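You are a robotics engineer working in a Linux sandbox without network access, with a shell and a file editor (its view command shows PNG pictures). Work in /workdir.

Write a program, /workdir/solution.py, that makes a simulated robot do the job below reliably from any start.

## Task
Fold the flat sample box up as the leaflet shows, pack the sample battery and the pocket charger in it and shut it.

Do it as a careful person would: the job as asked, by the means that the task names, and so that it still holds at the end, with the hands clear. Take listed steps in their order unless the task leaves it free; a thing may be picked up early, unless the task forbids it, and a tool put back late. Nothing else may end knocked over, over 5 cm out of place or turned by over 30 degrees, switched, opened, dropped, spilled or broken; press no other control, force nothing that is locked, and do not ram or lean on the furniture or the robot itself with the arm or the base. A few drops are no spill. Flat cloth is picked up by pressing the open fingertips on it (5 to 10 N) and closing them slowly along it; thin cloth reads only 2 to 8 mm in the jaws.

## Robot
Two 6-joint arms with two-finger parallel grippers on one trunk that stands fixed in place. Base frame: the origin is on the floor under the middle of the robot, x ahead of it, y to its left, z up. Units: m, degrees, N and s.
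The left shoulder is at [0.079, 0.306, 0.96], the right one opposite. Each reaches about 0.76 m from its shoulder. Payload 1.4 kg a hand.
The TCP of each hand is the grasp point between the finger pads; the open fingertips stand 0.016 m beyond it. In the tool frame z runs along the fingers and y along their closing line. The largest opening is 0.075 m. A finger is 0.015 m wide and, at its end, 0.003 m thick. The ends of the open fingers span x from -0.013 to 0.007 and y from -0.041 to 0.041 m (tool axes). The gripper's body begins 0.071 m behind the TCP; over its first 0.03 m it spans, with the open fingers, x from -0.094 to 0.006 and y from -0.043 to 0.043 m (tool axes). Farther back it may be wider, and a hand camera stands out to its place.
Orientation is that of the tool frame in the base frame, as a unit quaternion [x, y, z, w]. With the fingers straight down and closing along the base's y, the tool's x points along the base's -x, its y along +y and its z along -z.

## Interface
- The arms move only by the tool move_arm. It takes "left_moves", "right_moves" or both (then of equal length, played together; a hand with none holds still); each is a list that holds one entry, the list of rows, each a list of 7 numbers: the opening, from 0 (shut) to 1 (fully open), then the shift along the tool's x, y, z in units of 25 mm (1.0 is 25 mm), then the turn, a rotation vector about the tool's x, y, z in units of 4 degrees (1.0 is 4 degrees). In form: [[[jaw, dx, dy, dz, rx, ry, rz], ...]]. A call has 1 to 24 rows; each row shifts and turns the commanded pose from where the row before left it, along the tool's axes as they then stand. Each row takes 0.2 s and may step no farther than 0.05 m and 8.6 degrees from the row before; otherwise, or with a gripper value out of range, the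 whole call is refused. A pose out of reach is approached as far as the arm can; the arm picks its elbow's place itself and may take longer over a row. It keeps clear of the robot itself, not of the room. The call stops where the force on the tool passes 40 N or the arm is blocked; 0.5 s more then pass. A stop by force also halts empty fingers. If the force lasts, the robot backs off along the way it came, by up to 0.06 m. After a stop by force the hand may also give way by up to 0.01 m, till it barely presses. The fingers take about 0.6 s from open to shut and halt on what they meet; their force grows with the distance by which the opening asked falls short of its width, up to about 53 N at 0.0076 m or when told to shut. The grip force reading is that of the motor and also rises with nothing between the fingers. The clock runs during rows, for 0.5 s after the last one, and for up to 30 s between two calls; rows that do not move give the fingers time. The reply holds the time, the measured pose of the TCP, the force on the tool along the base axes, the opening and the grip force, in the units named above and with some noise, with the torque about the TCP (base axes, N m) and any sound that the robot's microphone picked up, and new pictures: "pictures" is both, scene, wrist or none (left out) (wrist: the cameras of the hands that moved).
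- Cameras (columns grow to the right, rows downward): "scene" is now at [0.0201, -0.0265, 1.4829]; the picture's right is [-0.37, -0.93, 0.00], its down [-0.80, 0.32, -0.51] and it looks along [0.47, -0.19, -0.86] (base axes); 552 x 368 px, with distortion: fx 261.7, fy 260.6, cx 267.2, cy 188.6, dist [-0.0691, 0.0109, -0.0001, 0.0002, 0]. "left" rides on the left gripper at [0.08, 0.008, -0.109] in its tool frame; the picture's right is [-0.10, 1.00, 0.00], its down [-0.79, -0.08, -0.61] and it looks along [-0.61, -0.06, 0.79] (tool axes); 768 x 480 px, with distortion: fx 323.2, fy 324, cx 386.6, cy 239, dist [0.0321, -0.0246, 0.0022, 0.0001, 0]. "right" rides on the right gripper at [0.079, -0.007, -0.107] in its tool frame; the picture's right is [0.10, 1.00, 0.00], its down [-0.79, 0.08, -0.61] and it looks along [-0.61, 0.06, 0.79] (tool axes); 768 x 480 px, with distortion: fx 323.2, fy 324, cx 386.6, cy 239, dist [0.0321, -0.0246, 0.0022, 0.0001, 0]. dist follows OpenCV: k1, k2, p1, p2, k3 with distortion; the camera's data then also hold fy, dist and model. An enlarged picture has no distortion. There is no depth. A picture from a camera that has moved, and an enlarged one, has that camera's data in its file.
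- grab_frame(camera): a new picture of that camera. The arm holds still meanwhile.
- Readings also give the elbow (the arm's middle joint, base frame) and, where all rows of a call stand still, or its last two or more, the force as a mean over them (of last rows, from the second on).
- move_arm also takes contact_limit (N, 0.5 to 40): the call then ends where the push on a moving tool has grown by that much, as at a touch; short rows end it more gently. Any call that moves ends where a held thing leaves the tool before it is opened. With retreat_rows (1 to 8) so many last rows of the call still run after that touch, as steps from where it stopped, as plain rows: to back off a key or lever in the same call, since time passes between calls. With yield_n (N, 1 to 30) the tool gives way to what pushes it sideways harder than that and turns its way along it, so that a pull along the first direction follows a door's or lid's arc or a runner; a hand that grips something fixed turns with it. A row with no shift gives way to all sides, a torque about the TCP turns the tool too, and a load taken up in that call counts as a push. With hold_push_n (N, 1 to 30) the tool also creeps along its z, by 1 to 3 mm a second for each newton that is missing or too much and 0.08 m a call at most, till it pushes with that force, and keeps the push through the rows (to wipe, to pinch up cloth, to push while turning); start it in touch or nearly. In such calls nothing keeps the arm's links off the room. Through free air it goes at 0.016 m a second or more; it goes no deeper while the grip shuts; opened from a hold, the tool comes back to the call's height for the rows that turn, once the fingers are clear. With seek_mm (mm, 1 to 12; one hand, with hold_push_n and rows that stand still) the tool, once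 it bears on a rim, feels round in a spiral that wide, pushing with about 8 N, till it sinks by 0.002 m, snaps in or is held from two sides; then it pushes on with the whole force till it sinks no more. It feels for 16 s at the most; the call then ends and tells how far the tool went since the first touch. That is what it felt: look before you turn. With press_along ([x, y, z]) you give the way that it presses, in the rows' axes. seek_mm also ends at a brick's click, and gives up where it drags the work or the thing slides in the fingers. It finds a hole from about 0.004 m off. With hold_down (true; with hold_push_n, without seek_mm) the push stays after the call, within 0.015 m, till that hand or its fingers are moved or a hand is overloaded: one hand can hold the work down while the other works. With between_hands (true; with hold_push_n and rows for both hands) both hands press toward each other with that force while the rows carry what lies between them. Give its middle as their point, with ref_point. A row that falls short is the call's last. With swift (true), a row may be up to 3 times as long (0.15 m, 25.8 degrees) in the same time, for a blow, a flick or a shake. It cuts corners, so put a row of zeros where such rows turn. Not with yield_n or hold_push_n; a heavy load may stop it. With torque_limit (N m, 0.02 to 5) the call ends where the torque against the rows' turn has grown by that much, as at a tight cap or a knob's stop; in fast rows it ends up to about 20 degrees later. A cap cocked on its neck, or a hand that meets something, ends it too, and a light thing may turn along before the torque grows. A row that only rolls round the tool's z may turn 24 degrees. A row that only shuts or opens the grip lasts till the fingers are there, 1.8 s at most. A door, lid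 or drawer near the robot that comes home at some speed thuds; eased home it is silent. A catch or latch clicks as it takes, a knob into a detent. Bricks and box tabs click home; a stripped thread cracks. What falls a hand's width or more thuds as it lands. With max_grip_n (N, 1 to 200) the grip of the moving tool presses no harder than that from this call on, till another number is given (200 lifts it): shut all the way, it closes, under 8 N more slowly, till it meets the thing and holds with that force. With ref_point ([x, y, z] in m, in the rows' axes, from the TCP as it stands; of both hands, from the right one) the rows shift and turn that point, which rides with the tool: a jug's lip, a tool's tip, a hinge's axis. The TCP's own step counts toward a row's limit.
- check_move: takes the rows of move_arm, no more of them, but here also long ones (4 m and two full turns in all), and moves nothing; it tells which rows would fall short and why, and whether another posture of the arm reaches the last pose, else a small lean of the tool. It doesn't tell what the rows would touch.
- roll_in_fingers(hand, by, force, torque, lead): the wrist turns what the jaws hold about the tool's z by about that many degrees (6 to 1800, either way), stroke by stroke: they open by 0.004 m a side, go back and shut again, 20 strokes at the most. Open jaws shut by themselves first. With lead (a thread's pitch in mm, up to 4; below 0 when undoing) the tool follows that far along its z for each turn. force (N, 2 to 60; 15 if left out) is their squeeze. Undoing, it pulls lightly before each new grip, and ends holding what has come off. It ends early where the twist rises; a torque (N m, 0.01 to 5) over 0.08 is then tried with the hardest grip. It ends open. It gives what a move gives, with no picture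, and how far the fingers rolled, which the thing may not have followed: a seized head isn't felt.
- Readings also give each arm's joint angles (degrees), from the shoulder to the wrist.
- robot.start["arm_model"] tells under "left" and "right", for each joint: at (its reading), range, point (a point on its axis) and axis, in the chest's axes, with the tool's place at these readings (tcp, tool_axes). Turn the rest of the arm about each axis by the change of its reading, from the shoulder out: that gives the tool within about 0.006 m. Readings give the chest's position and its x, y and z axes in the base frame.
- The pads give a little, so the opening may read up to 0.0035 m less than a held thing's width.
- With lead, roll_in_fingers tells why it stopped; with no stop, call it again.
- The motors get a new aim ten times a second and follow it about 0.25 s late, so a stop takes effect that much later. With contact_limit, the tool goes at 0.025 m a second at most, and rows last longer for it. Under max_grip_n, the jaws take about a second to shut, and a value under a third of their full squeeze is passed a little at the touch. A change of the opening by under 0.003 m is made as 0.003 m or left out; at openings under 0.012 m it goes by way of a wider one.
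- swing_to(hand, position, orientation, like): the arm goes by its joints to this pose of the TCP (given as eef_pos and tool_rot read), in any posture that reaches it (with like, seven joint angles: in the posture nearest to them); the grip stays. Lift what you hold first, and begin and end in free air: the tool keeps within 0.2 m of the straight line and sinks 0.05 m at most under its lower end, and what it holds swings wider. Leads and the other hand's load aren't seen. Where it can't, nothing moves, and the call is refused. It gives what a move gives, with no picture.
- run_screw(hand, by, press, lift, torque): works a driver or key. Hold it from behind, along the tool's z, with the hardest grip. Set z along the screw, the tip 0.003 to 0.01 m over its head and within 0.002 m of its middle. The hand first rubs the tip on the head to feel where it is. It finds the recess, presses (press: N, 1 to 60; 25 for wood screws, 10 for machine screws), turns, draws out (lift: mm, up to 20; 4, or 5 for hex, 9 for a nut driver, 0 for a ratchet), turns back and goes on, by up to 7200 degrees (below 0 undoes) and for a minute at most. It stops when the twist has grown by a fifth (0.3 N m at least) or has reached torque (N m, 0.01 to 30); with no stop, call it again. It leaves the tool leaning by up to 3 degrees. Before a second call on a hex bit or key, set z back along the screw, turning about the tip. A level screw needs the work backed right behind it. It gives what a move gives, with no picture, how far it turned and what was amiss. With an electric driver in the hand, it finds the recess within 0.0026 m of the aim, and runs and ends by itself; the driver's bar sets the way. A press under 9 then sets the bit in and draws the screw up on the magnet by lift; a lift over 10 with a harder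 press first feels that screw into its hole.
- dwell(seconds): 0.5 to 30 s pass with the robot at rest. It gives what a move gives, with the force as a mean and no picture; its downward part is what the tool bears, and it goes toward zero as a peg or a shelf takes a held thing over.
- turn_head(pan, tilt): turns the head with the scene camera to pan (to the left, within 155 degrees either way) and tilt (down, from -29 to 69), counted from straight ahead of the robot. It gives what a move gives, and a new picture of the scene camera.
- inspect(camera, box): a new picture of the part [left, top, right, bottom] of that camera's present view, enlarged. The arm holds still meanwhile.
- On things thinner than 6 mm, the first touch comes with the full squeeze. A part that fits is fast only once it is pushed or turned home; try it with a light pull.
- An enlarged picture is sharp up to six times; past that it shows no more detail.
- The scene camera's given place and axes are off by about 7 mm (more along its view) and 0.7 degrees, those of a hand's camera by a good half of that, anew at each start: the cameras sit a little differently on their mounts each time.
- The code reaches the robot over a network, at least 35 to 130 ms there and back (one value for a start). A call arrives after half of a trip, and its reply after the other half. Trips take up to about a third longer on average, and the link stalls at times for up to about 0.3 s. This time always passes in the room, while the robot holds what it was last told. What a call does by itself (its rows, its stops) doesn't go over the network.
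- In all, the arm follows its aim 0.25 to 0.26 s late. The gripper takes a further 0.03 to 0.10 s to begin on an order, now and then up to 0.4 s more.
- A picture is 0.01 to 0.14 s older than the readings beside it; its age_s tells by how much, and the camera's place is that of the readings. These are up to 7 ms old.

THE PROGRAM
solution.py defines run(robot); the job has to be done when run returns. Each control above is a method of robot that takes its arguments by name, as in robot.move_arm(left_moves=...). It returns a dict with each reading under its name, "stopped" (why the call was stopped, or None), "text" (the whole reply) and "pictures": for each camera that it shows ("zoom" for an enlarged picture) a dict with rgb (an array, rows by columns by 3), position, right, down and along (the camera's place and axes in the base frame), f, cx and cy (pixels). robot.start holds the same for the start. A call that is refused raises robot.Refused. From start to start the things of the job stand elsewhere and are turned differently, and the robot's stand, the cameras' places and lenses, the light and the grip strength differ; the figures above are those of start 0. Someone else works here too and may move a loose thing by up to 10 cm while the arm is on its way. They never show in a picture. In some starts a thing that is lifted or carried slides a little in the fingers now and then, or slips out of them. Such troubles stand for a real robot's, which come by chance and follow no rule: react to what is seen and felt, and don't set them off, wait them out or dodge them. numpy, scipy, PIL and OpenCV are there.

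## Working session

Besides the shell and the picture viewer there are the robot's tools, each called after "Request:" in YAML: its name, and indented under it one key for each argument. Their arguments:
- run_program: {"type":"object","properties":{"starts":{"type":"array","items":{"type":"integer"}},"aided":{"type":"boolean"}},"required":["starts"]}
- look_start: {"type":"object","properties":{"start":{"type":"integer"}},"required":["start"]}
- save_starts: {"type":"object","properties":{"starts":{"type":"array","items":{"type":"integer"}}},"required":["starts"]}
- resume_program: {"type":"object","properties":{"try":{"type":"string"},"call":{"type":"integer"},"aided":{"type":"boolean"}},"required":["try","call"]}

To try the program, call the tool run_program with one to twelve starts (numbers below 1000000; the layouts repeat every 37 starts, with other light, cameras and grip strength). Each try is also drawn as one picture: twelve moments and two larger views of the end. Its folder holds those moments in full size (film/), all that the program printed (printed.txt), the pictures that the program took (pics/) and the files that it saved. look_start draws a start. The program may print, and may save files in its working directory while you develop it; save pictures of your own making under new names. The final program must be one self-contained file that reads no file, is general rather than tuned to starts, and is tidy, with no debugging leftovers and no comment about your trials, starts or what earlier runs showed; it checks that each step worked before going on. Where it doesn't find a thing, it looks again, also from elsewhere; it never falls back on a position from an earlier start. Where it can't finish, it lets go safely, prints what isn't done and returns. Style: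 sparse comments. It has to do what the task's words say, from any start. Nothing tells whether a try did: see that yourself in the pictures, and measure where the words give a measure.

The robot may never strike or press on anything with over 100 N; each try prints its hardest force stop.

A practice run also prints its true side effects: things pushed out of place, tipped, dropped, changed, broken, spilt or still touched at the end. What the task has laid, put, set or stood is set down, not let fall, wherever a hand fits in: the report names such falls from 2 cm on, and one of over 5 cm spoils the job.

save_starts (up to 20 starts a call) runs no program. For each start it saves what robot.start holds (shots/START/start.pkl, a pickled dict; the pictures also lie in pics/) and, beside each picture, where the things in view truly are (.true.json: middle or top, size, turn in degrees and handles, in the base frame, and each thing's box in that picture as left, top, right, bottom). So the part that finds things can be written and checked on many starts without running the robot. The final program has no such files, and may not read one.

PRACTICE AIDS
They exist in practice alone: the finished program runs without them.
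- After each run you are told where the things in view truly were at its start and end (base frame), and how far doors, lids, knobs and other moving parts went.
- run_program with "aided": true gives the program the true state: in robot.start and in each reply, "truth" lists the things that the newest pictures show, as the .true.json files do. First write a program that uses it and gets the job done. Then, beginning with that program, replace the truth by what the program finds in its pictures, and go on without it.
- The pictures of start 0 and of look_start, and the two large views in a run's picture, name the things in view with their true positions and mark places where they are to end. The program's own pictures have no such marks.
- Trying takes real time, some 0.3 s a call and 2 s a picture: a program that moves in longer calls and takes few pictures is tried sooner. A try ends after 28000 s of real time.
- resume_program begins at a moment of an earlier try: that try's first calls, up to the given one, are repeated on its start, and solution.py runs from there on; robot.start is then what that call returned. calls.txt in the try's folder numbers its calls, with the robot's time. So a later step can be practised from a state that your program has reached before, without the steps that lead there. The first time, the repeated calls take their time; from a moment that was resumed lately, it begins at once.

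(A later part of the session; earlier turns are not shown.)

Request:
run_program:
  starts: [0,9,17]
  aided: true

```text
start 0: the program ran to its end; ended at 17 s after 31 calls; force stops 0; side effects: none; picture: runs/059_start0/film.png
truly, at the start (base frame, m): flat sample box middle [0.532, -0.199, 0.741], turned 30.0 degrees; sample battery middle [0.548, 0.247, 0.748], turned -120.0 degrees; flat sample box inside top [0.531, -0.197, 0.743], turned 30.0 degrees; pocket charger middle [0.454, -0.44, 0.749], turned -175.0 degrees; flat sample box left front ear middle [0.478, -0.336, 0.741], turned to -0.0 degrees (shut 90.0, open 0.0); flat sample box left side middle [0.431, -0.256, 0.741], turned to -0.0 degrees (shut 90.0, open 0.0); flat sample box lid flap middle [0.397, 0.038, 0.741], turned to -0.0 degrees (shut 90.0, open 0.0); flat sample box left back ear middle [0.385, -0.176, 0.741], turned to 0.0 degrees (shut 90.0, open 0.0)
truly, at the end (base frame, m): flat sample box middle [0.532, -0.199, 0.741], turned 30.0 degrees; sample battery middle [0.548, 0.247, 0.748], turned -120.0 degrees; flat sample box inside top [0.531, -0.197, 0.743], turned 30.0 degrees; pocket charger middle [0.454, -0.44, 0.749], turned -175.0 degrees; flat sample box left front ear middle [0.478, -0.336, 0.741], turned to -0.0 degrees (shut 90.0, open 0.0); flat sample box left side middle [0.431, -0.256, 0.741], turned to -0.0 degrees (shut 90.0, open 0.0); flat sample box left back ear middle [0.385, -0.176, 0.741], turned to 0.0 degrees (shut 90.0, open 0.0); flat sample box wall top middle [0.595, -0.31, 0.741], turned to -0.0 degrees (shut 90.0, open 0.0); flat sample box front wall middle [0.579, -0.282, 0.741], turned to -0.0 degrees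 (shut 90.0, open 0.0); flat sample box inner wall middle [0.611, -0.337, 0.741], turned to -0.0 degrees (shut 90.0, open 0.0)
truly, parts that move: flat sample box left front ear turns from 90 (shut) to 0 (open) degrees: -0 at the start, -0 to -0 on the way, -0 at the end; flat sample box left side turns from 90 (shut) to 0 (open) degrees: -0 at the start, -0 to -0 on the way, -0 at the end; flat sample box lid flap turns from 90 (shut) to 0 (open) degrees: -0 at the start, -0 to -0 on the way, -0 at the end; flat sample box left back ear turns from 90 (shut) to 0 (open) degrees: 0 at the start, 0 to 0 on the way, 0 at the end; flat sample box wall top turns from 90 (shut) to 0 (open) degrees: -0 at the start, -0 to -0 on the way, -0 at the end; flat sample box front wall turns from 90 (shut) to 0 (open) degrees: -0 at the start, -0 to -0 on the way, -0 at the end; flat sample box inner wall turns from 90 (shut) to 0 (open) degrees: -0 at the start, -0 to -0 on the way, -0 at the end
Hitch: a pose is out of reach
Hitch: a pose is out of reach
Hitch: a pose is out of reach
Hitch: a pose is out of reach
Hitch: a pose is out of reach
Hitch: a pose is out of reach
Not done: the calibration, the far side, the near side, the far front ear, the near front ear, the front wall, the inner wall, the far back ear, the near back ear, lifting the lid, the back wall, the far wing, the near wing, the flap, packing the battery, packing the charger, tucking the flap in, shutting the lid.
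END box 0.532 -0.199 30 err(1,-23,-0.4)  31 calls

start 9: the program ran to its end; ended at 281 s after 142 calls; force stops 0; side effects: none; picture: runs/059_start9/film.png
truly, at the start (base frame, m): flat sample box middle [0.43, 0.001, 0.741], turned 123.0 degrees; sample battery middle [0.462, 0.294, 0.748], turned -111.0 degrees; flat sample box inside top [0.429, 0.0, 0.743], turned 123.0 degrees; pocket charger middle [0.545, -0.33, 0.749], turned -55.0 degrees; flat sample box right side middle [0.367, 0.098, 0.741], turned to 0.0 degrees (shut 90.0, open 0.0); flat sample box right back ear middle [0.289, 0.047, 0.741], turned to 0.0 degrees (shut 90.0, open 0.0); flat sample box right front ear middle [0.444, 0.148, 0.741], turned to -0.0 degrees (shut 90.0, open 0.0); flat sample box back wall middle [0.35, -0.051, 0.741], turned to -0.0 degrees (shut 90.0, open 0.0); flat sample box right lid wing middle [0.215, -0.016, 0.741], turned to 0.0 degrees (shut 90.0, open 0.0); flat sample box front wall middle [0.51, 0.053, 0.741], turned to -0.0 degrees (shut 90.0, open 0.0); flat sample box lid middle [0.274, -0.101, 0.741], turned to -0.0 degrees (shut 90.0, open 0.0); flat sample box wall top middle [0.537, 0.071, 0.741], turned to -0.0 degrees (shut 90.0, open 0.0); flat sample box inner wall middle [0.564, 0.088, 0.741], turned to -0.0 degrees (shut 90.0, open 0.0); flat sample box left side middle [0.493, -0.096, 0.741], turned to -0.0 degrees (shut 90.0, open 0.0); flat sample box left back ear middle [0.415, -0.146, 0.741], turned to 0.0 degrees (shut 90.0, open 0.0); flat sample box lid flap middle [0.202, -0.148, 0.741], turned to -0.0 degrees (shut 90.0, open 0.0)
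truly, at the end (base frame, m): flat sample box middle [0.43, 0.001, 0.741], turned 123.0 degrees; sample battery middle [0.481, 0.351, 0.748], turned -110.0 degrees; flat sample box inside top [0.429, 0.0, 0.743], turned 123.0 degrees; pocket charger middle [0.545, -0.33, 0.749], turned -55.0 degrees; flat sample box left lid wing middle [0.328, -0.189, 0.741], turned to 0.0 degrees (shut 90.0, open 0.0); flat sample box lid flap middle [0.202, -0.148, 0.741], turned to -0.0 degrees (shut 90.0, open 0.0)
truly, parts that move: flat sample box right side turns from 90 (shut) to 0 (open) degrees: 0 at the start, 0 to 0 on the way, 0 at the end; flat sample box right back ear turns from 90 (shut) to 0 (open) degrees: 0 at the start, 0 to 0 on the way, 0 at the end; flat sample box right front ear turns from 90 (shut) to 0 (open) degrees: -0 at the start, -0 to -0 on the way, -0 at the end; flat sample box back wall turns from 90 (shut) to 0 (open) degrees: -0 at the start, -0 to -0 on the way, -0 at the end; flat sample box right lid wing turns from 90 (shut) to 0 (open) degrees: 0 at the start, 0 to 0 on the way, 0 at the end; flat sample box front wall turns from 90 (shut) to 0 (open) degrees: -0 at the start, -0 to -0 on the way, -0 at the end; flat sample box lid turns from 90 (shut) to 0 (open) degrees: -0 at the start, -0 to -0 on the way, -0 at the end; flat sample box wall top turns from 90 (shut) to 0 (open) degrees: -0 at the start, -0 to -0 on the way, -0 at the end
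Hitch: row 2 (row 2: the arm would meet the robot's body; short by 0.004 m and 0.0 degrees)
Hitch: row 2 (row 2: the arm would meet the robot's body; short by 0.005 m and 0.0 degrees)
Hitch: row 2 (row 2: the arm would meet the robot's body; short by 0.004 m and 0.0 degrees)
Hitch: row 2 (row 2: the arm would meet the robot's body; short by 0.005 m and 0.0 degrees)
Hitch: row 2 (row 2: the arm would meet the robot's body; short by 0.005 m and 0.0 degrees)
Hitch: row 2 (row 2: the arm would meet the robot's body; short by 0.005 m and 0.0 degrees)
Not done: the calibration, the far side, the near side, the far front ear, the near front ear, the front wall, the inner wall, the far back ear, the near back ear, lifting the lid, the back wall, the far wing, the near wing, the flap, packing the battery, packing the charger, tucking the flap in, shutting the lid.
END box 0.430 -0.001 57 err(12,-2,-1.1)  142 calls

start 17: the program ran to its end; ended at 1281 s after 527 calls; force stops 0; side effects: none; picture: runs/059_start17/film.png
truly, at the start (base frame, m): flat sample box middle [0.475, -0.108, 0.741], turned -2.0 degrees; sample battery middle [0.578, 0.344, 0.748], turned 70.0 degrees; flat sample box inside top [0.476, -0.106, 0.743], turned -2.0 degrees; pocket charger middle [0.712, -0.331, 0.749], turned -13.0 degrees; flat sample box left front ear middle [0.357, -0.197, 0.741], turned to -0.0 degrees (shut 90.0, open 0.0); flat sample box left side middle [0.36, -0.104, 0.741], turned to -0.0 degrees (shut 90.0, open 0.0); flat sample box front wall middle [0.472, -0.204, 0.741], turned to -0.0 degrees (shut 90.0, open 0.0); flat sample box wall top middle [0.471, -0.236, 0.741], turned to -0.0 degrees (shut 90.0, open 0.0); flat sample box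 inner wall middle [0.47, -0.268, 0.741], turned to -0.0 degrees (shut 90.0, open 0.0); flat sample box left back ear middle [0.363, -0.012, 0.741], turned to 0.0 degrees (shut 90.0, open 0.0); flat sample box back wall middle [0.479, -0.012, 0.741], turned to -0.0 degrees (shut 90.0, open 0.0); flat sample box right front ear middle [0.588, -0.204, 0.741], turned to -0.0 degrees (shut 90.0, open 0.0); flat sample box right side middle [0.591, -0.112, 0.741], turned to -0.0 degrees (shut 90.0, open 0.0); flat sample box left lid wing middle [0.378, 0.084, 0.741], turned to 0.0 degrees (shut 90.0, open 0.0); flat sample box lid middle [0.482, 0.078, 0.741], turned to -0.0 degrees (shut 90.0, open 0.0); flat sample box right back ear middle [0.594, -0.019, 0.741], turned to 0.0 degrees (shut 90.0, open 0.0)
truly, at the end (base frame, m): flat sample box middle [0.402, -0.048, 0.741], turned 27.0 degrees; sample battery middle [0.366, -0.058, 0.751], turned -153.0 degrees; flat sample box inside top [0.401, -0.046, 0.743], turned 27.0 degrees; pocket charger middle [0.712, -0.331, 0.749], turned -13.0 degrees; flat sample box lid flap middle [0.308, 0.137, 0.871], turned to 61.3 degrees (shut 90.0, open 0.0); flat sample box right lid wing middle [0.405, 0.127, 0.825], turned to 89.6 degrees (shut 90.0, open 0.0); flat sample box lid middle [0.327, 0.1, 0.807], turned to 14.6 degrees (shut 90.0, open 0.0)
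truly, parts that move: flat sample box left front ear turns from 90 (shut) to 0 (open) degrees: -0 at the start, -4.9 to 150.9 on the way, 89.6 at the end; flat sample box left side turns from 90 (shut) to 0 (open) degrees: -0 at the start, -0 to 137.1 on the way, 89.3 at the end; flat sample box front wall turns from 90 (shut) to 0 (open) degrees: -0 at the start, -0 to 91 on the way, 89.6 at the end; flat sample box wall top turns from 90 (shut) to 0 (open) degrees: -0 at the start, -0.1 to 97.9 on the way, 79.9 at the end; flat sample box inner wall turns from 90 (shut) to 0 (open) degrees: -0 at the start, -0 to 99.4 on the way, 99.3 at the end; flat sample box left back ear turns from 90 (shut) to 0 (open) degrees: 0 at the start, -4.9 to 150.2 on the way, 89.3 at the end; flat sample box back wall turns from 90 (shut) to 0 (open) degrees: -0 at the start, -0.3 to 76.4 on the way, 26 at the end; flat sample box right front ear turns from 90 (shut) to 0 (open) degrees: -0 at the start, -2.7 to 142.2 on the way, 89.6 at the end
Hitch: the charger has moved
Hitch: the charger has moved
Hitch: the charger has moved
Hitch: the charger has moved
Hitch: the charger has moved
Hitch: the charger has moved
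Not done: packing the charger, tucking the flap in, shutting the lid.
END box 0.402 -0.048 27 err(3,4,-0.1) S+~90 S-~90 FE+~90 FE-=90 fr~90 top~81 in~98 BE+~92 BE-~92 bk~29 lid=15 flap=61(est 53) W+=90 W-~93 527 calls
```

```bash
cd /workdir; dev/sm 059
```

```text
## 059_start0
   [13 6s] HITCH ('a pose is out of reach',) travel:411 < approach:1044 < sight:1052 < calibrate:1074 < act:1862 < attempt:1839
   [16 8s] HITCH ('a pose is out of reach',) travel:411 < approach:1044 < sight:1052 < calibrate:1074 < act:1862 < attempt:1839
   [19 10s] ===== the calibration  AGAIN (prev 16) after box 0.532 -0.199 30 err(1,-23,-0.4)  0s
   [19 10s] HITCH ('a pose is out of reach',) travel:411 < approach:1044 < sight:1052 < calibrate:1074 < act:1862 < attempt:1839
   [22 12s] ===== the calibration  AGAIN (prev 19) after box 0.532 -0.199 30 err(1,-23,-0.4)  1s
   [22 12s] HITCH ('a pose is out of reach',) travel:411 < approach:1044 < sight:1052 < calibrate:1074 < act:1862 < attempt:1839
   [25 14s] ===== the calibration  AGAIN (prev 22) after box 0.532 -0.199 30 err(1,-23,-0.4)  0s
   [25 14s] HITCH ('a pose is out of reach',) travel:411 < approach:1044 < sight:1052 < calibrate:1074 < act:1862 < attempt:1839
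   [28 15s] ===== the calibration  AGAIN (prev 25) after box 0.532 -0.199 30 err(1,-23,-0.4)  0s
   [28 15s] HITCH ('a pose is out of reach',) travel:411 < approach:1044 < sight:1052 < calibrate:1074 < act:1862 < attempt:1839
   last: [31 17s] see box 0.532 -0.199 30 err(1,-23,-0.4)  0s | moves 0
## 059_start17
   [434 1117s] ===== packing the battery  AGAIN (prev 413) after box 0.429 -0.049 -50 err(4,2,0.0) TRAY BE+~92 BE-~92 bk~29 lid~14 flap~53 W+~90 W-~93 1s
   [470 1193s] HITCH ('the charger has moved',) slide_item:1588 < pack:1775 < act:1862 < attempt:1839
   [477 1202s] ===== packing the charger  AGAIN (prev 458) after box 0.402 -0.048 27 err(3,3,0.1) TRAY BE+~92 BE-~92 bk~29 lid=15 flap=61(est 53) W+=90 W-~93 1s
   [480 1209s] HITCH ('the charger has moved',) slide_item:1588 < pack:1775 < act:1862 < attempt:1839
   [487 1218s] ===== packing the charger  AGAIN (prev 477) after box 0.402 -0.048 27 err(2,4,-0.2) TRAY BE+~92 BE-~92 bk~29 lid=15 flap=61(est 53) W+=90 W-~93 1s
   [490 1224s] HITCH ('the charger has moved',) slide_item:1588 < pack:1775 < act:1862 < attempt:1839
   [497 1234s] ===== packing the charger  AGAIN (prev 487) after box 0.402 -0.048 27 err(2,4,-0.1) TRAY BE+~92 BE-~92 bk~29 lid=15 flap=61(est 53) W+=90 W-~93 1s
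   [500 1240s] HITCH ('the charger has moved',) slide_item:1588 < pack:1775 < act:1862 < attempt:1839
   [507 1249s] ===== packing the charger  AGAIN (prev 497) after box 0.402 -0.048 27 err(3,4,-0.1) TRAY BE+~92 BE-~92 bk~29 lid=15 flap=61(est 53) W+=90 W-~93 1s
   [510 1256s] HITCH ('the charger has moved',) slide_item:1588 < pack:1775 < act:1862 < attempt:1839
   [517 1265s] ===== packing the charger  AGAIN (prev 507) after box 0.402 -0.048 27 err(2,4,-0.1) TRAY BE+~92 BE-~92 bk~29 lid=15 flap=61(est 53) W+=90 W-~93 1s
   [520 1271s] HITCH ('the charger has moved',) slide_item:1588 < pack:1775 < act:1862 < attempt:1839
   last: [527 1280s] see box 0.402 -0.048 27 err(3,4,-0.1) TRAY BE+~92 BE-~92 bk~29 lid=15 flap=61(est 53) W+=90 W-~93 1s | moves 15
## 059_start9
   [46 69s] HITCH ("row 2 (row 2: the arm would meet the robot's body; short by 0.004 m and 0.0 degrees)",) go:335 < draw:1569 < move_box:1637
   [57 86s] ===== the calibration  AGAIN (prev 29) after box 0.430 -0.001 57 err(12,-2,-1.1)  1s
   [63 107s] HITCH ("row 2 (row 2: the arm would meet the robot's body; short by 0.005 m and 0.0 degrees)",) go:335 < draw:1569 < move_box:1637
   [74 124s] ===== the calibration  AGAIN (prev 57) after box 0.430 -0.001 57 err(12,-2,-1.1)  1s
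   [80 145s] HITCH ("row 2 (row 2: the arm would meet the robot's body; short by 0.004 m and 0.0 degrees)",) go:335 < draw:1569 < move_box:1637
   [91 162s] ===== the calibration  AGAIN (prev 74) after box 0.430 -0.001 57 err(12,-2,-1.1)  1s
   [97 184s] HITCH ("row 2 (row 2: the arm would meet the robot's body; short by 0.005 m and 0.0 degrees)",) go:335 < draw:1569 < move_box:1637
   [108 201s] ===== the calibration  AGAIN (prev 91) after box 0.430 -0.001 57 err(12,-2,-1.1)  1s
   [114 224s] HITCH ("row 2 (row 2: the arm would meet the robot's body; short by 0.005 m and 0.0 degrees)",) go:335 < draw:1569 < move_box:1637
   [125 241s] ===== the calibration  AGAIN (prev 108) after box 0.430 -0.001 57 err(12,-2,-1.1)  1s
   [131 264s] HITCH ("row 2 (row 2: the arm would meet the robot's body; short by 0.005 m and 0.0 degrees)",) go:335 < draw:1569 < move_box:1637
   last: [142 281s] see box 0.430 -0.001 57 err(12,-2,-1.1)  1s | moves 12
```

```bash
cd /workdir; wc -l src/*; cat src/a_arm.py
```

```text
  248 src/a_arm.py
  202 src/b_rig.py
  167 src/c_box.py
  264 src/d_sight.py
  233 src/e_cell.py
  414 src/f_folds.py
  337 src/g_job.py
 1865 total
"""Fold the flat sample box, pack the battery and the charger in it, and shut it."""
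import collections
import contextlib
import copy
import functools
import itertools

import cv2
import numpy as np
from scipy.ndimage import map_coordinates
from scipy.spatial import cKDTree
from scipy.spatial.transform import Rotation

X, Y, Z = np.eye(3)
ZERO = np.zeros(3)
TABLE = 0.74
HANDS = ('left', 'right')
OPENING = 0.075
TIP = 0.016 * Z
STIFFNESS = np.array([80, 80, 80, 10, 10, 10.0])


def vec(*values):
    return np.array(values, float)


def unit(v):
    return np.asarray(v, float) / np.linalg.norm(v)


def cross(a, b):
    return np.stack([a[..., 1] * b[..., 2] - a[..., 2] * b[..., 1],
                     a[..., 2] * b[..., 0] - a[..., 0] * b[..., 2],
                     a[..., 0] * b[..., 1] - a[..., 1] * b[..., 0]], -1)


def expm(v):
    return cv2.Rodrigues(np.asarray(v, float))[0]


def logm(R):
    return Rotation.from_matrix(R).as_rotvec()


def rot(axis, degrees):
    return expm(axis * np.radians(degrees))


def sincos(degrees):
    return np.sin(np.radians(degrees)), np.cos(np.radians(degrees))


def wrap(degrees, period=360):
    return (degrees + period / 2) % period - period / 2


def tool(azimuth, tilt=0, roll=0):
    """Fingers down, the hand's camera looking toward azimuth, fingers tilted that way."""
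    return rot(Z, azimuth) @ rot(Y, -tilt) @ np.diag([-1.0, 1, -1]) @ rot(Z, roll)


def tool_axes(x, z):
    return np.c_[x, cross(z, x), z]


def climb(score, x, steps, rounds=4):
    """Pattern search for the highest score, with steps that halve from round to round."""
    best = score(x)
    for size in 0.5 ** np.arange(rounds):
        better = True
        while better:
            better = False
            for step in np.vstack([steps, -steps]) * size:
                while (value := score(x + step)) > best:
                    x, best, better = x + step, value, True
    return x, best


class Hitch(Exception):
    """A step cannot go on as planned."""


class Pose:
    """A place for the fingertips (or the point `at` beside them), and the force they exert."""

    def __init__(self, point, R, jaw=None, force=ZERO, at=ZERO):
        self.tip, self.R, self.jaw, self.force, self.at = point - R @ at, R, jaw, force, at

    def but(self, shift=ZERO, jaw=None, force=ZERO):
        jaw = self.jaw if jaw is None else jaw
        return Pose(self.tip + self.R @ self.at + shift, self.R, jaw, force, self.at)


# The hand and forearm as balls (x, y, z, radius in mm), each set in its own link's frame.
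FINGER = np.array([[0, 1, -5, 4], [-5, 3, -15, 6], [2, 4, -28, 5], [-20, 4, -28, 6], [0, 8, -50, 8],
                   [-20, 8, -50, 9], [-40, 8, -52, 7], [-3, 13, -75, 11], [-30, 13, -75, 13],
                   [-57, 13, -75, 13], [-84, 13, -78, 10]]) / 1e3
GUARD = np.array([[-9, 22, -6, 4], [-61, 8, -30, 3]]) / 1e3
PALM = np.array([[x, 23, z, 18] for x in (-74, -44, -14) for z in (-107, -135)]
                + [[-96, 24, -77, 5], [-7, 40, -93, 5], [-75, 48, -93, 4], [-45, 4, -169, 29],
                   [-92, 11, -128, 4], [-26, 18, -147, 10], [30, 0, -140, 9], [50, 8, -135, 8],
                   [88, 3, -137, 19]]) / 1e3
WRIST = np.array([[4, 30, 12, 30], [14, 41, -13, 16], [1, 11, -3, 29], [-13, 38, -12, 20]]) / 1e3
LINK = np.array([[-17, -3, 2, 49], [-80, 12, -78, 20], [-66, -6, -62, 39], [-11, 15, -9, 35],
                 [19, 0, 6, 47], [-74, 0, -39, 33]]) / 1e3
FOREARM = np.array([[-47, 0, 21, 39], [-104, 0, 25, 38], [-150, 0, 23, 42],
                    [-196, 0, 21, 55]]) / 1e3
UPPER_ARM = np.array([[0, 0, z, r] for z, r in ((110, 34), (145, 34), (180, 36), (220, 44),
                                                (264, 50))]) / 1e3
LOAD = np.array([[x, y, -4, 9] for x in (-35, 0, 35) for y in (-17, 17)]) / 1e3
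SOLID = slice(0, -2 * len(GUARD))


def gap(a, b):
    squares = (a[:, None, :3] ** 2).sum(2) + (b[:, :3] ** 2).sum(1) - 2 * a[:, :3] @ b[:, :3].T
    return (np.sqrt(np.maximum(squares, 0)) - a[:, 3:] - b[:, 3]).min()


def trunk_gap(balls):
    dx, dz = balls[:, 0] - 0.166, balls[:, 2] - 0.868
    outside = np.hypot(np.maximum(dx, 0), np.maximum(dz, 0))
    return (outside + np.minimum(np.maximum(dx, dz), 0) - balls[:, 3]).min()


class Arm:
    """Kinematics of one arm, with the learnt difference between its readings and the truth."""
    JOINTS = [0, 1, 3, 4, 5, 6]

    def __init__(self, start, name):
        model, chest = start['arm_model'][name], np.array(start['chest position'])
        at, axis, point, limits = (np.array(model[k])[self.JOINTS]
                                   for k in ('at', 'axis', 'point', 'range'))
        self.name, self.side, self.flip = name, 1 if name == 'left' else -1, np.ones(3)
        self.at, self.limits = np.radians(at), np.radians(limits + [0.7, -0.7]).T
        self.axis, self.point = np.array([unit(a) for a in axis]), point + chest
        self.tcp = model['tcp'] + chest
        self.R0 = Rotation.from_matrix(np.array(model['tool_axes']).T).as_matrix()
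        self.error = np.zeros(9)  # six joint offsets and a shift of the whole arm
        self.doubt = np.diag([.015, .012, .012, .04, .04, .03, .013, .013, .006]) ** 2
        self.mounts, self.sightings = [], 0
        self.read(start)
        self.command, self.aim, self.jaw = (self.p, self.R), self.q, min(1, self.width / OPENING)

    def mirror(self):
        m = self.flip = vec(1, -1, 1)
        self.side, self.axis, self.point = -self.side, -self.axis * m, self.point * m
        (self.tcp, self.R0), (self.p, self.R), self.command = (
            (p * m, R * np.outer(m, m))
            for p, R in ((self.tcp, self.R0), (self.p, self.R), self.command))

    def read(self, reply):
        m = self.flip
        self.p = reply[self.name + '_eef_pos'] * m
        self.R = Rotation.from_quat(reply[self.name + '_tool_rot']).as_matrix() * np.outer(m, m)
        self.width = reply[self.name + '_grip_width']
        self.joints = np.array(reply[self.name + '_joint angles'])
        self.q = self.ik(self.p, self.R, np.radians(self.joints[self.JOINTS]))[0]

    def fk(self, q):
        R, t, points, axes = np.eye(3), ZERO, np.empty((6, 3)), np.empty((6, 3))
        for k in range(6):
            points[k], axes[k] = R @ self.point[k] + t, R @ self.axis[k]
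            R = R @ expm(self.axis[k] * (q[k] - self.at[k]))
            t = points[k] - R @ self.point[k]
        return R @ self.tcp + t, R @ self.R0, points, axes

    def ik(self, p, R, q, offsets=0):
        for _ in range(40):
            tcp, S, points, axes = self.fk(q + offsets)
            miss = np.concatenate([p - tcp, 0.2 * logm(R @ S.T)])
            J = np.vstack([cross(axes, tcp - points).T, 0.2 * axes.T])
            J = J * (np.clip(q + J.T @ miss, *self.limits) != q)
            damping = 1e-5 + 0.1 * np.linalg.norm(miss)
            step = np.linalg.solve(J.T @ J + damping * np.eye(6), J.T @ miss)
            q = np.clip(q + step, *self.limits)
            if step @ step < 1e-7:
                break
        return q, np.linalg.norm(miss)

    def real(self, q=None):
        p, R = self.fk((self.q if q is None else q) + self.error[:6])[:2]
        return p + R @ TIP + self.error[6:], R

    def solve(self, tip, R, seed=None):
        """The joint readings at which the fingertips truly lie at this pose, and the miss."""
        if seed is None:
            heading = np.arctan2(0.3 - tip[1] * self.side, tip[0] - 0.06)
            seed = np.r_[heading, np.radians([35, 90, 35, 90, 0])]
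            roll = logm(self.fk(seed)[1].T @ R)[2] * (self.axis[5] @ self.R0[:, 2])
            seed[5] = np.clip(roll, -1.9, 1.9)
        return self.ik(tip - R @ TIP - self.error[6:], R, seed, self.error[:6])

    def jacobian(self, q, at=ZERO):
        tcp, R, points, axes = self.fk(q + self.error[:6])
        return np.vstack([cross(axes, tcp + R @ (TIP + at) - points).T, axes.T])

    def loaded(self, q, pose):
        """The command under which the soft joints rest at q and exert the pose's force."""
        return np.clip(q + self.jacobian(q, pose.at)[:3].T @ pose.force / STIFFNESS, *self.limits)

    def slack(self, q, command):
        """Roughly how far the hand is from a joint's end or from a straight elbow."""
        return min(0.15 * np.abs(command - self.limits).min(), 0.55 * (1 - np.cos(q[2] / 2)) - 0.004)

    def felt(self, at=ZERO):
        torque = STIFFNESS * (self.ik(*self.command, self.q)[0] - self.q)
        weight = 1 / vec(1, 1, 1, .12, .12, .12)
        J = self.jacobian(self.q, at)[:3].T
        return np.linalg.lstsq(J * weight[:, None], torque * weight, rcond=None)[0]

    def learn(self, tip, R, noise):
        p, S = self.real()
        H = np.c_[self.jacobian(self.q), np.eye(6)[:, :3]]
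        miss = np.r_[tip - p, logm(R @ S.T)]
        spread = H @ self.doubt @ H.T + noise + np.diag([.001] * 3 + [.007] * 3) ** 2
        if miss @ np.linalg.solve(spread, miss) < 60:
            gain = self.doubt @ H.T @ np.linalg.inv(spread)
            self.error, self.doubt = self.error + gain @ miss, self.doubt - gain @ H @ self.doubt
            self.sightings += 1

    def balls(self, q, jaw, true=True):
        """The arm's body, where it truly is or where the robot believes it to be."""
        p, R, points, axes = self.fk(q + self.error[:6] * true)
        width, load = (self.width, LOAD) if self.laden() else (jaw * OPENING, LOAD[:0])
        tip, half, M = p + R @ TIP, R[:, 1] * width / 2, R * [1, -1, 1]
        forearm = cross(unit(points[3] - points[2]), axes[3])
        wrist, link, fore, upper = (np.c_[cross(y, z), y, z] for y, z in (
            (axes[4], axes[5]), (axes[3], axes[4]), (axes[3], forearm),
            (axes[1], unit(points[2] - points[1]))))
        parts = ((FINGER, tip + half, R), (FINGER, tip - half, M), (PALM, tip, R), (PALM, tip, M),
                 (WRIST, points[4], wrist), (LINK, points[3], link), (FOREARM, points[3], fore),
                 (UPPER_ARM, points[1], upper), (load, tip, R),
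                 (GUARD, tip + half, R), (GUARD, tip - half, M))
        centres = np.concatenate([origin + b[:, :3] @ S.T for b, origin, S in parts])
        return np.c_[centres + self.error[6:] * true, np.concatenate([b[:, 3] for b, *_ in parts])]

    def laden(self):
        return self.jaw == 0 and self.width > 0.03

    def body(self, q, jaw, command=None):
        return self.balls(q, jaw), self.balls(q if command is None else command, jaw, False)

    def outline(self):
        """The whole arm as balls, for leaving it out of a picture."""
        joints = self.fk(self.q)[2]
        return np.r_[self.balls(self.q, self.width / OPENING, False)[SOLID],
                     np.c_[np.linspace(joints[1], joints[2], 8), [0.05] * 8],
                     np.c_[np.linspace(joints[2], joints[3], 8), [0.045] * 8]]
```

```bash
cd /workdir; cat src/b_rig.py src/c_box.py
```

```text
def arms_gap(body, other):
    return min(gap(body[0], other[0]) - 0.004, gap(body[1], other[1]) - 0.01)


def room(body, other, obstacles):
    """How far an arm is from the other arm, the trunk and the obstacles."""
    return min(arms_gap(body, other), trunk_gap(body[1]) - 0.01, gap(body[0][SOLID], obstacles) + 0.005)


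class Rig:
    """Moves the arms through true poses. Left and right swap when the world is mirrored."""

    def __init__(self, robot):
        self.robot, self.clicks = robot, 0
        self.left, self.right = self.arms = [Arm(robot.start, name) for name in HANDS]

    def obstacles(self):
        return np.zeros((1, 4))

    def other(self, arm):
        return self.right if arm is self.left else self.left

    def call(self, control, **arguments):
        try:
            reply = getattr(self.robot, control)(**arguments)
        except self.robot.Refused as refusal:
            raise Hitch(str(refusal))
        if 'left_eef_pos' in reply:
            for arm in self.arms:
                arm.read(reply)
        self.clicks += str(reply.get('heard')).count('click')
        return reply

    def wait(self, seconds):
        self.call('dwell', seconds=seconds)

    def legs(self, arm, way, q=None):
        jaw = arm.jaw
        for pose in way:
            q, miss = arm.solve(pose.tip, pose.R, q)
            if miss > 0.02:
                raise Hitch('a pose is out of reach')
            jaw = jaw if pose.jaw is None else pose.jaw
            yield q, arm.loaded(q, pose), jaw

    def rows(self, ways, step, turn):
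        """The rows of each arm, each with the aim and command that it leaves behind."""
        length = max(map(len, ways.values()))
        legs = [self.legs(arm, way + way[-1:] * (length - len(way)), arm.aim)
                for arm, way in ways.items()]
        rows, now = {arm: [] for arm in ways}, {arm: arm.command for arm in ways}
        for leg in zip(*legs):
            moves = {}
            for arm, (q, command, jaw) in zip(ways, leg):
                (p, R), (goal, S) = now[arm], arm.fk(command)[:2]
                moves[arm] = q, jaw, goal - p, logm(R.T @ S)
            count = 1 + int(max(max(np.linalg.norm(shift) / step,
                                    np.degrees(np.linalg.norm(spin)) / turn)
                                for _, _, shift, spin in moves.values()))
            for arm, (q, jaw, shift, spin) in moves.items():
                for _ in range(count):
                    p, R = now[arm]
                    row = np.r_[jaw, R.T @ shift * arm.flip / 0.025 / count,
                                np.degrees(spin) * arm.flip * arm.flip[1] / 4 / count]
                    now[arm] = p + shift / count, R @ expm(spin / count)
                    rows[arm].append((row.tolist(), q, now[arm]))
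        return rows

    def go(self, ways, step=0.02, turn=8, **options):
        """Plays a list of poses for each arm in ways, pose by pose together."""
        rows = self.rows(ways, step, turn)
        for first in range(0, max(map(len, rows.values())), 24):
            played = {arm: rows[arm][first:first + 24] for arm in rows}
            moves = {arm.name + '_moves': [[row for row, *_ in played[arm]]] for arm in rows}
            reply = self.call('move_arm', **moves, **options)
            trouble = None
            for arm in rows:
                row, arm.aim, arm.command = played[arm][-1]
                arm.jaw = row[0]
                short = [reply[key] for key in reply if key.startswith(arm.name + ' hand')]
                if short or reply['stopped']:
                    arm.aim, arm.command = arm.q, (arm.p, arm.R)
                    trouble = reply['stopped'] or short[0]
            if trouble:
                raise Hitch(trouble)

    def arrive(self, goals):
        """Leads the commands on till the fingertips have been drawn level with their goals."""
        leads = dict.fromkeys(goals, ZERO)
        for _ in range(4):
            lags = {arm: (pose.tip - arm.real()[0]) * [1, 1, 0] for arm, pose in goals.items()}
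            if max(map(np.linalg.norm, lags.values())) < 0.002:
                break
            leads = {arm: leads[arm] + lags[arm].clip(-0.012, 0.012) for arm in goals}
            self.go({arm: [pose.but(leads[arm], force=pose.force)] * 2 for arm, pose in goals.items()})

    def track(self, ways):
        """Plays the poses one by one, with extra force where the fingers lag; gives that force."""
        extra = dict.fromkeys(ways, ZERO)
        for poses in zip(*ways.values()):
            self.go({arm: [pose.but(force=pose.force + extra[arm])] for arm, pose in zip(ways, poses)},
                    step=0.012, turn=5)
            for arm, pose in zip(ways, poses):
                tip, R = arm.real()
                extra[arm] = np.clip(extra[arm] + 200 * (pose.tip - tip + (pose.R - R) @ pose.at), -5, 5)
        return extra

    def route(self, arm, goal, jaw):
        """A path of the joints to goal, with detours where the direct one is tight."""
        other, obstacles, random = self.other(arm), self.obstacles(), np.random.default_rng(0)
        other = other.body(other.aim, other.jaw)

        def space(q):
            body = arm.body(q, jaw)
            lowest = (body[0][SOLID, 2] - body[0][SOLID, 3]).min()
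            return min(room(body, other, obstacles), lowest - TABLE + 0.005, 0.1 * (q[2] - 0.3))

        def shifted(q, shift):
            tip, R = arm.real(q)
            return arm.solve(tip + shift, R, q)[0]

        def astray(q):
            return shifted(q, random.normal(vec(0, 0.04 * arm.side, 0.06), 0.04))

        def detours():
            yield []
            for up in np.outer((0.04, 0.08, 0.12, 0.16), Z):
                for shares in ((0.5,), (0.3, 0.85), (0.15, 0.7), (0, 1)):
                    yield [shifted(arm.aim + u * (goal - arm.aim), up) for u in shares]
            for _ in range(60):
                a, b = astray(arm.aim), astray(goal)
                yield [a, b]
                yield [a, np.clip(random.normal(astray((a + b) / 2), 0.15), *arm.limits), b]

        def points(via, step):
            path = [arm.aim, *via, goal]
            return [a + (b - a) * u for a, b in zip(path, path[1:]) for u in
                    np.linspace(0, 1, int(np.abs(b - a) @ [5, 5, 4, 2.5, 2, 1] / step) + 2)[1:]]

        ends = [(arm.real(q)[0], space(q)) for q in (arm.aim, goal)]
        best, best_slack = [], -1
        for via in detours():
            slack = 1
            for q in points(via, 0.25)[:-1]:
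                tip = arm.real(q)[0]
                wanted = min(there + 0.15 * np.linalg.norm(tip - end) for end, there in ends)
                slack = min(slack, space(q) - min(0.025, wanted - 0.002))
                if slack < best_slack:
                    break
            if slack > best_slack:
                best, best_slack = via, slack
            if slack >= 0:
                break
        return points(best, 0.8)

    def travel(self, goals):
        """Takes one arm after the other through free air to its goal."""
        for arm, pose in goals.items():
            q, miss = arm.solve(pose.tip, pose.R)
            if miss > 0.02:
                raise Hitch('a pose is out of reach')
            jaw = arm.jaw if pose.jaw is None else pose.jaw
            path = self.route(arm, q, max(jaw, arm.jaw))
            self.go({arm: [Pose(*arm.real(q), jaw) for q in path]}, step=0.048, turn=8.5)

    def park(self):
        for arm in sorted(self.arms, key=lambda arm: -arm.p[2]):
            rest = vec(0.27, 0.5 * arm.side, 0.96)
            if np.linalg.norm(arm.real()[0] - rest) > 0.05:
                self.travel({arm: Pose(rest, tool(0), 0)})

    def reset_commands(self):
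        """Makes the robot's commanded poses the ones that are kept here."""
        for arm in self.arms:
            arm.aim, arm.command = arm.q, arm.fk(arm.q)[:2]
            p, R = arm.command
            orientation = Rotation.from_matrix(R * np.outer(arm.flip, arm.flip)).as_quat()
            self.call('swing_to', hand=arm.name, position=(p * arm.flip).tolist(),
                      orientation=orientation.tolist(), like=arm.joints.tolist())

    def set_down(self, arm):
        tip, R = arm.real()
        for z in np.arange(tip[2], TABLE - 0.015, -0.01):
            self.go({arm: [Pose(vec(*tip[:2], z), R)]})
            if arm.felt()[2] < -5:
                break

    def let_go(self):
        """Sets down and opens what is gripped, and backs both hands off along their fingers."""
        for arm in sorted(self.arms, key=lambda arm: -arm.p[2]):
            if arm.laden():
                with contextlib.suppress(Hitch):
                    self.set_down(arm)
            tip, R = arm.real()
            if tip[2] < TABLE + 0.2 or arm.width > 0.001:
                jaw = min(1, arm.width / OPENING + 0.25) if arm.width > 0.001 else 0
                here, back = Pose(tip, R, jaw), -0.04 * R[:, 2]
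                arm.aim = arm.q
                for way in ([Pose(tip, R), here, here, here], [here.but(back)],
                            [here.but(back + 0.03 * Z)]):
                    with contextlib.suppress(Hitch):
                        self.go({arm: way}, max_grip_n=200)
Panel = collections.namedtuple('Panel', 'parent hinge axis outline')
CARD = 0.0015  # half the card's thickness
FRONT = ('front wall', 'wall top', 'inner wall')
BACK = ('back wall', 'lid', 'flap')
TRAY = FRONT + ('far side', 'near side', 'far front ear', 'near front ear')


def part(kind, sx):
    return ('far ' if sx > 0 else 'near ') + kind


def lineage(name):
    return [name] + lineage(PANELS[name].parent) if name != 'floor' else []


def cut_panels():
    """The flat blank about the middle of its floor: x to the far side, y to the lid."""
    panels = {}

    def add(name, parent, outward, corners):
        outline = np.c_[cv2.convexHull(np.float32(corners))[:, 0], np.zeros(len(corners))] / 1e3
        panels[name] = Panel(parent, outward * (outline @ outward).min(), cross(outward, Z), outline)

    for name, parent, (y0, y1), (x0, x1) in (
            ('floor', None, (-66.5, 66.5), (86.5, 86.5)),
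            ('front wall', 'floor', (-66.5, -124.7), (88, 88)),
            ('wall top', 'front wall', (-124.7, -131.6), (86.5, 86.5)),
            ('inner wall', 'wall top', (-131.6, -189.2), (83.7, 81.2)),
            ('back wall', 'floor', (66.5, 124.4), (86.3, 86.3)),
            ('lid', 'back wall', (124.4, 247.5), (82.4, 82.4)),
            ('flap', 'lid', (247.5, 297.8), (76.8, 65.4))):
        add(name, parent, Y * np.sign(y1), [(x0, y0), (x1, y1), (-x1, y1), (-x0, y0)])
    side = np.array([(86.5, -63.3), (144.5, -63.3), (144.5, 63.3), (86.5, 63.3)])
    ear = np.array([(90, 63.3), (142.8, 63.3), (142.8, 104), (133, 124), (90, 124)])
    wing = np.array([(82, 132), (91.5, 133.5), (103, 142), (115.5, 158), (131, 185), (131, 222),
                     (82, 241)])
    for sx in (1, -1):
        add(part('side', sx), 'floor', X * sx, side * [sx, 1])
        add(part('front ear', sx), part('side', sx), -Y, ear * [sx, -1])
        add(part('back ear', sx), part('side', sx), Y, ear * [sx, 1])
        add(part('wing', sx), 'lid', X * sx, wing * [sx, 1])
    return panels


def edge_samples(outline, step, trim):
    """Points along an anticlockwise outline, their outward normals and the lengths they cover."""
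    samples = []
    for a, b in zip(outline, np.roll(outline, -1, 0)):
        length = np.linalg.norm(b - a)
        if length > 0.009:
            count, along = max(2, int(length / step)), (b - a) / length
            samples += [(a + along * u, cross(along, Z), length / count)
                        for u in np.linspace(trim, length - trim, count)]
    return [np.array(column) for column in zip(*samples)]


def area_samples(outline, step=0.016):
    low, high = outline.min(0), outline.max(0)
    xs, ys = (np.linspace(a, b, int((b - a) / step) + 2) for a, b in zip(low[:2], high[:2]))
    polygon = np.float32(outline[:, :2])
    return np.array([(x, y, 0) for x in xs for y in ys
                     if cv2.pointPolygonTest(polygon, (x, y), True) > -0.003])


PANELS = cut_panels()
EDGES = {name: edge_samples(panel.outline, 0.009, 0.004) for name, panel in PANELS.items()}
AREAS = {name: area_samples(panel.outline) for name, panel in PANELS.items()}
HALF_OUTLINE = np.array([
    (32, -189.2), (34, -192.4), (62, -192.4), (64, -189.2), (81.2, -189.2), (83.7, -131.6),
    (88, -126.5), (90, -124), (133, -124), (142.8, -104), (142.8, -64.3), (144.5, -64.3),
    (144.5, 64.3), (142.8, 64.3), (142.8, 104), (133, 124), (90, 124), (86.3, 125.6), (82.4, 132),
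    (91.5, 133.5), (103, 142), (115.5, 158), (131, 185), (131, 222), (82.4, 241), (82.4, 248.7),
    (76.8, 248.7), (65.4, 297.8)]) @ np.eye(3)[:2] / 1e3
OUTLINE = edge_samples(np.r_[HALF_OUTLINE, HALF_OUTLINE[::-1] * [-1, 1, 1]], 0.004, 0.003)


class Box:
    """The box at a place (x, y, yaw) with its creases at given angles."""

    def __init__(self, place, angles=()):
        self.place, self.B = np.array(place, float), rot(Z, place[2])
        self.angles = {**dict.fromkeys(PANELS, 0.0), **dict(angles)}
        self.frames = {None: (self.B, vec(*place[:2], TABLE + CARD))}

    def __getitem__(self, name):
        return self.angles[name]

    def moved(self, place):
        return Box(place, self.angles)

    def bent(self, names, *angles):
        names = [names] if isinstance(names, str) else names
        return Box(self.place, {**self.angles, **dict(zip(names, angles))})

    def frame(self, name):
        if name not in self.frames:
            panel = PANELS[name]
            R, origin = self.frame(panel.parent)
            S = R @ rot(panel.axis, self[name]) if self[name] else R
            self.frames[name] = S, origin + (R - S) @ panel.hinge
        return self.frames[name]

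    def axes(self, name):
        return self.frame(name)[0].T

    def put(self, name, points):
        R, origin = self.frame(name)
        return origin + points @ R.T

    def at(self, name, x, y, z=0):
        return self.put(name, vec(x, y, z))

    def local(self, points):
        return (points - self.at('floor', 0, 0)) @ self.B

    def cloud(self, names=PANELS):
        points = np.concatenate([self.put(name, AREAS[name]) for name in names])
        return np.c_[points, np.zeros(len(points))]

    def solids(self):
        return [self.put(name, np.r_[panel.outline + CARD * Z, panel.outline - CARD * Z])
                for name, panel in PANELS.items()]

    def visible_edges(self, eye):
        """Points on the panels' edges that no other panel hides, with a step along each edge."""
        points = np.concatenate([self.put(name, EDGES[name][0]) for name in PANELS])
        steps = np.concatenate([cross(Z, normal) * length[:, None] @ self.axes(name)
                                for name, (_, normal, length) in EDGES.items()])
        seen = np.ones(len(points), bool)
        for name, (rim, normal, _) in EDGES.items():
            R, origin = self.frame(name)
            local, viewer = (points - origin) @ R, (eye - origin) @ R
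            behind = np.flatnonzero(local[:, 2] * np.sign(viewer[2]) < -0.002)
            local = local[behind]
            hits = local + (viewer - local) * local[:, 2:] / (local[:, 2:] - viewer[2])
            seen[behind[(hits @ normal.T < (rim * normal).sum(1)).all(1)]] = False
        return points[seen], steps[seen]


class Item:
    """A thing to pack: its size (length, width, height), and its place along the box's x."""

    def __init__(self, name, size, blue, berth):
        self.name, self.size, self.blue, self.berth = name, vec(*size), blue, berth
        self.place, self.packed = None, False

    def moved(self, place):
        item = copy.copy(self)
        item.place = place
        return item

    def in_berth(self, box):
        return self.moved(vec(*box.at('floor', self.berth, 0.004)[:2], box.place[2] + 90))

    def put(self, fractions):
        fractions = np.array(list(fractions))
        return vec(*self.place[:2], TABLE) + fractions * self.size @ rot(Z, self.place[2]).T

    def top(self):
        return self.put([(0, 0, 1)])[0]

    def solids(self):
        return [self.put(itertools.product((-0.5, 0.5), (-0.5, 0.5), (0, 1)))]

    def cloud(self):
        points = self.put(itertools.product(np.linspace(-0.5, 0.5, 5), (-0.5, 0, 0.5), [1]))
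        return np.c_[points, np.zeros(len(points))]
```

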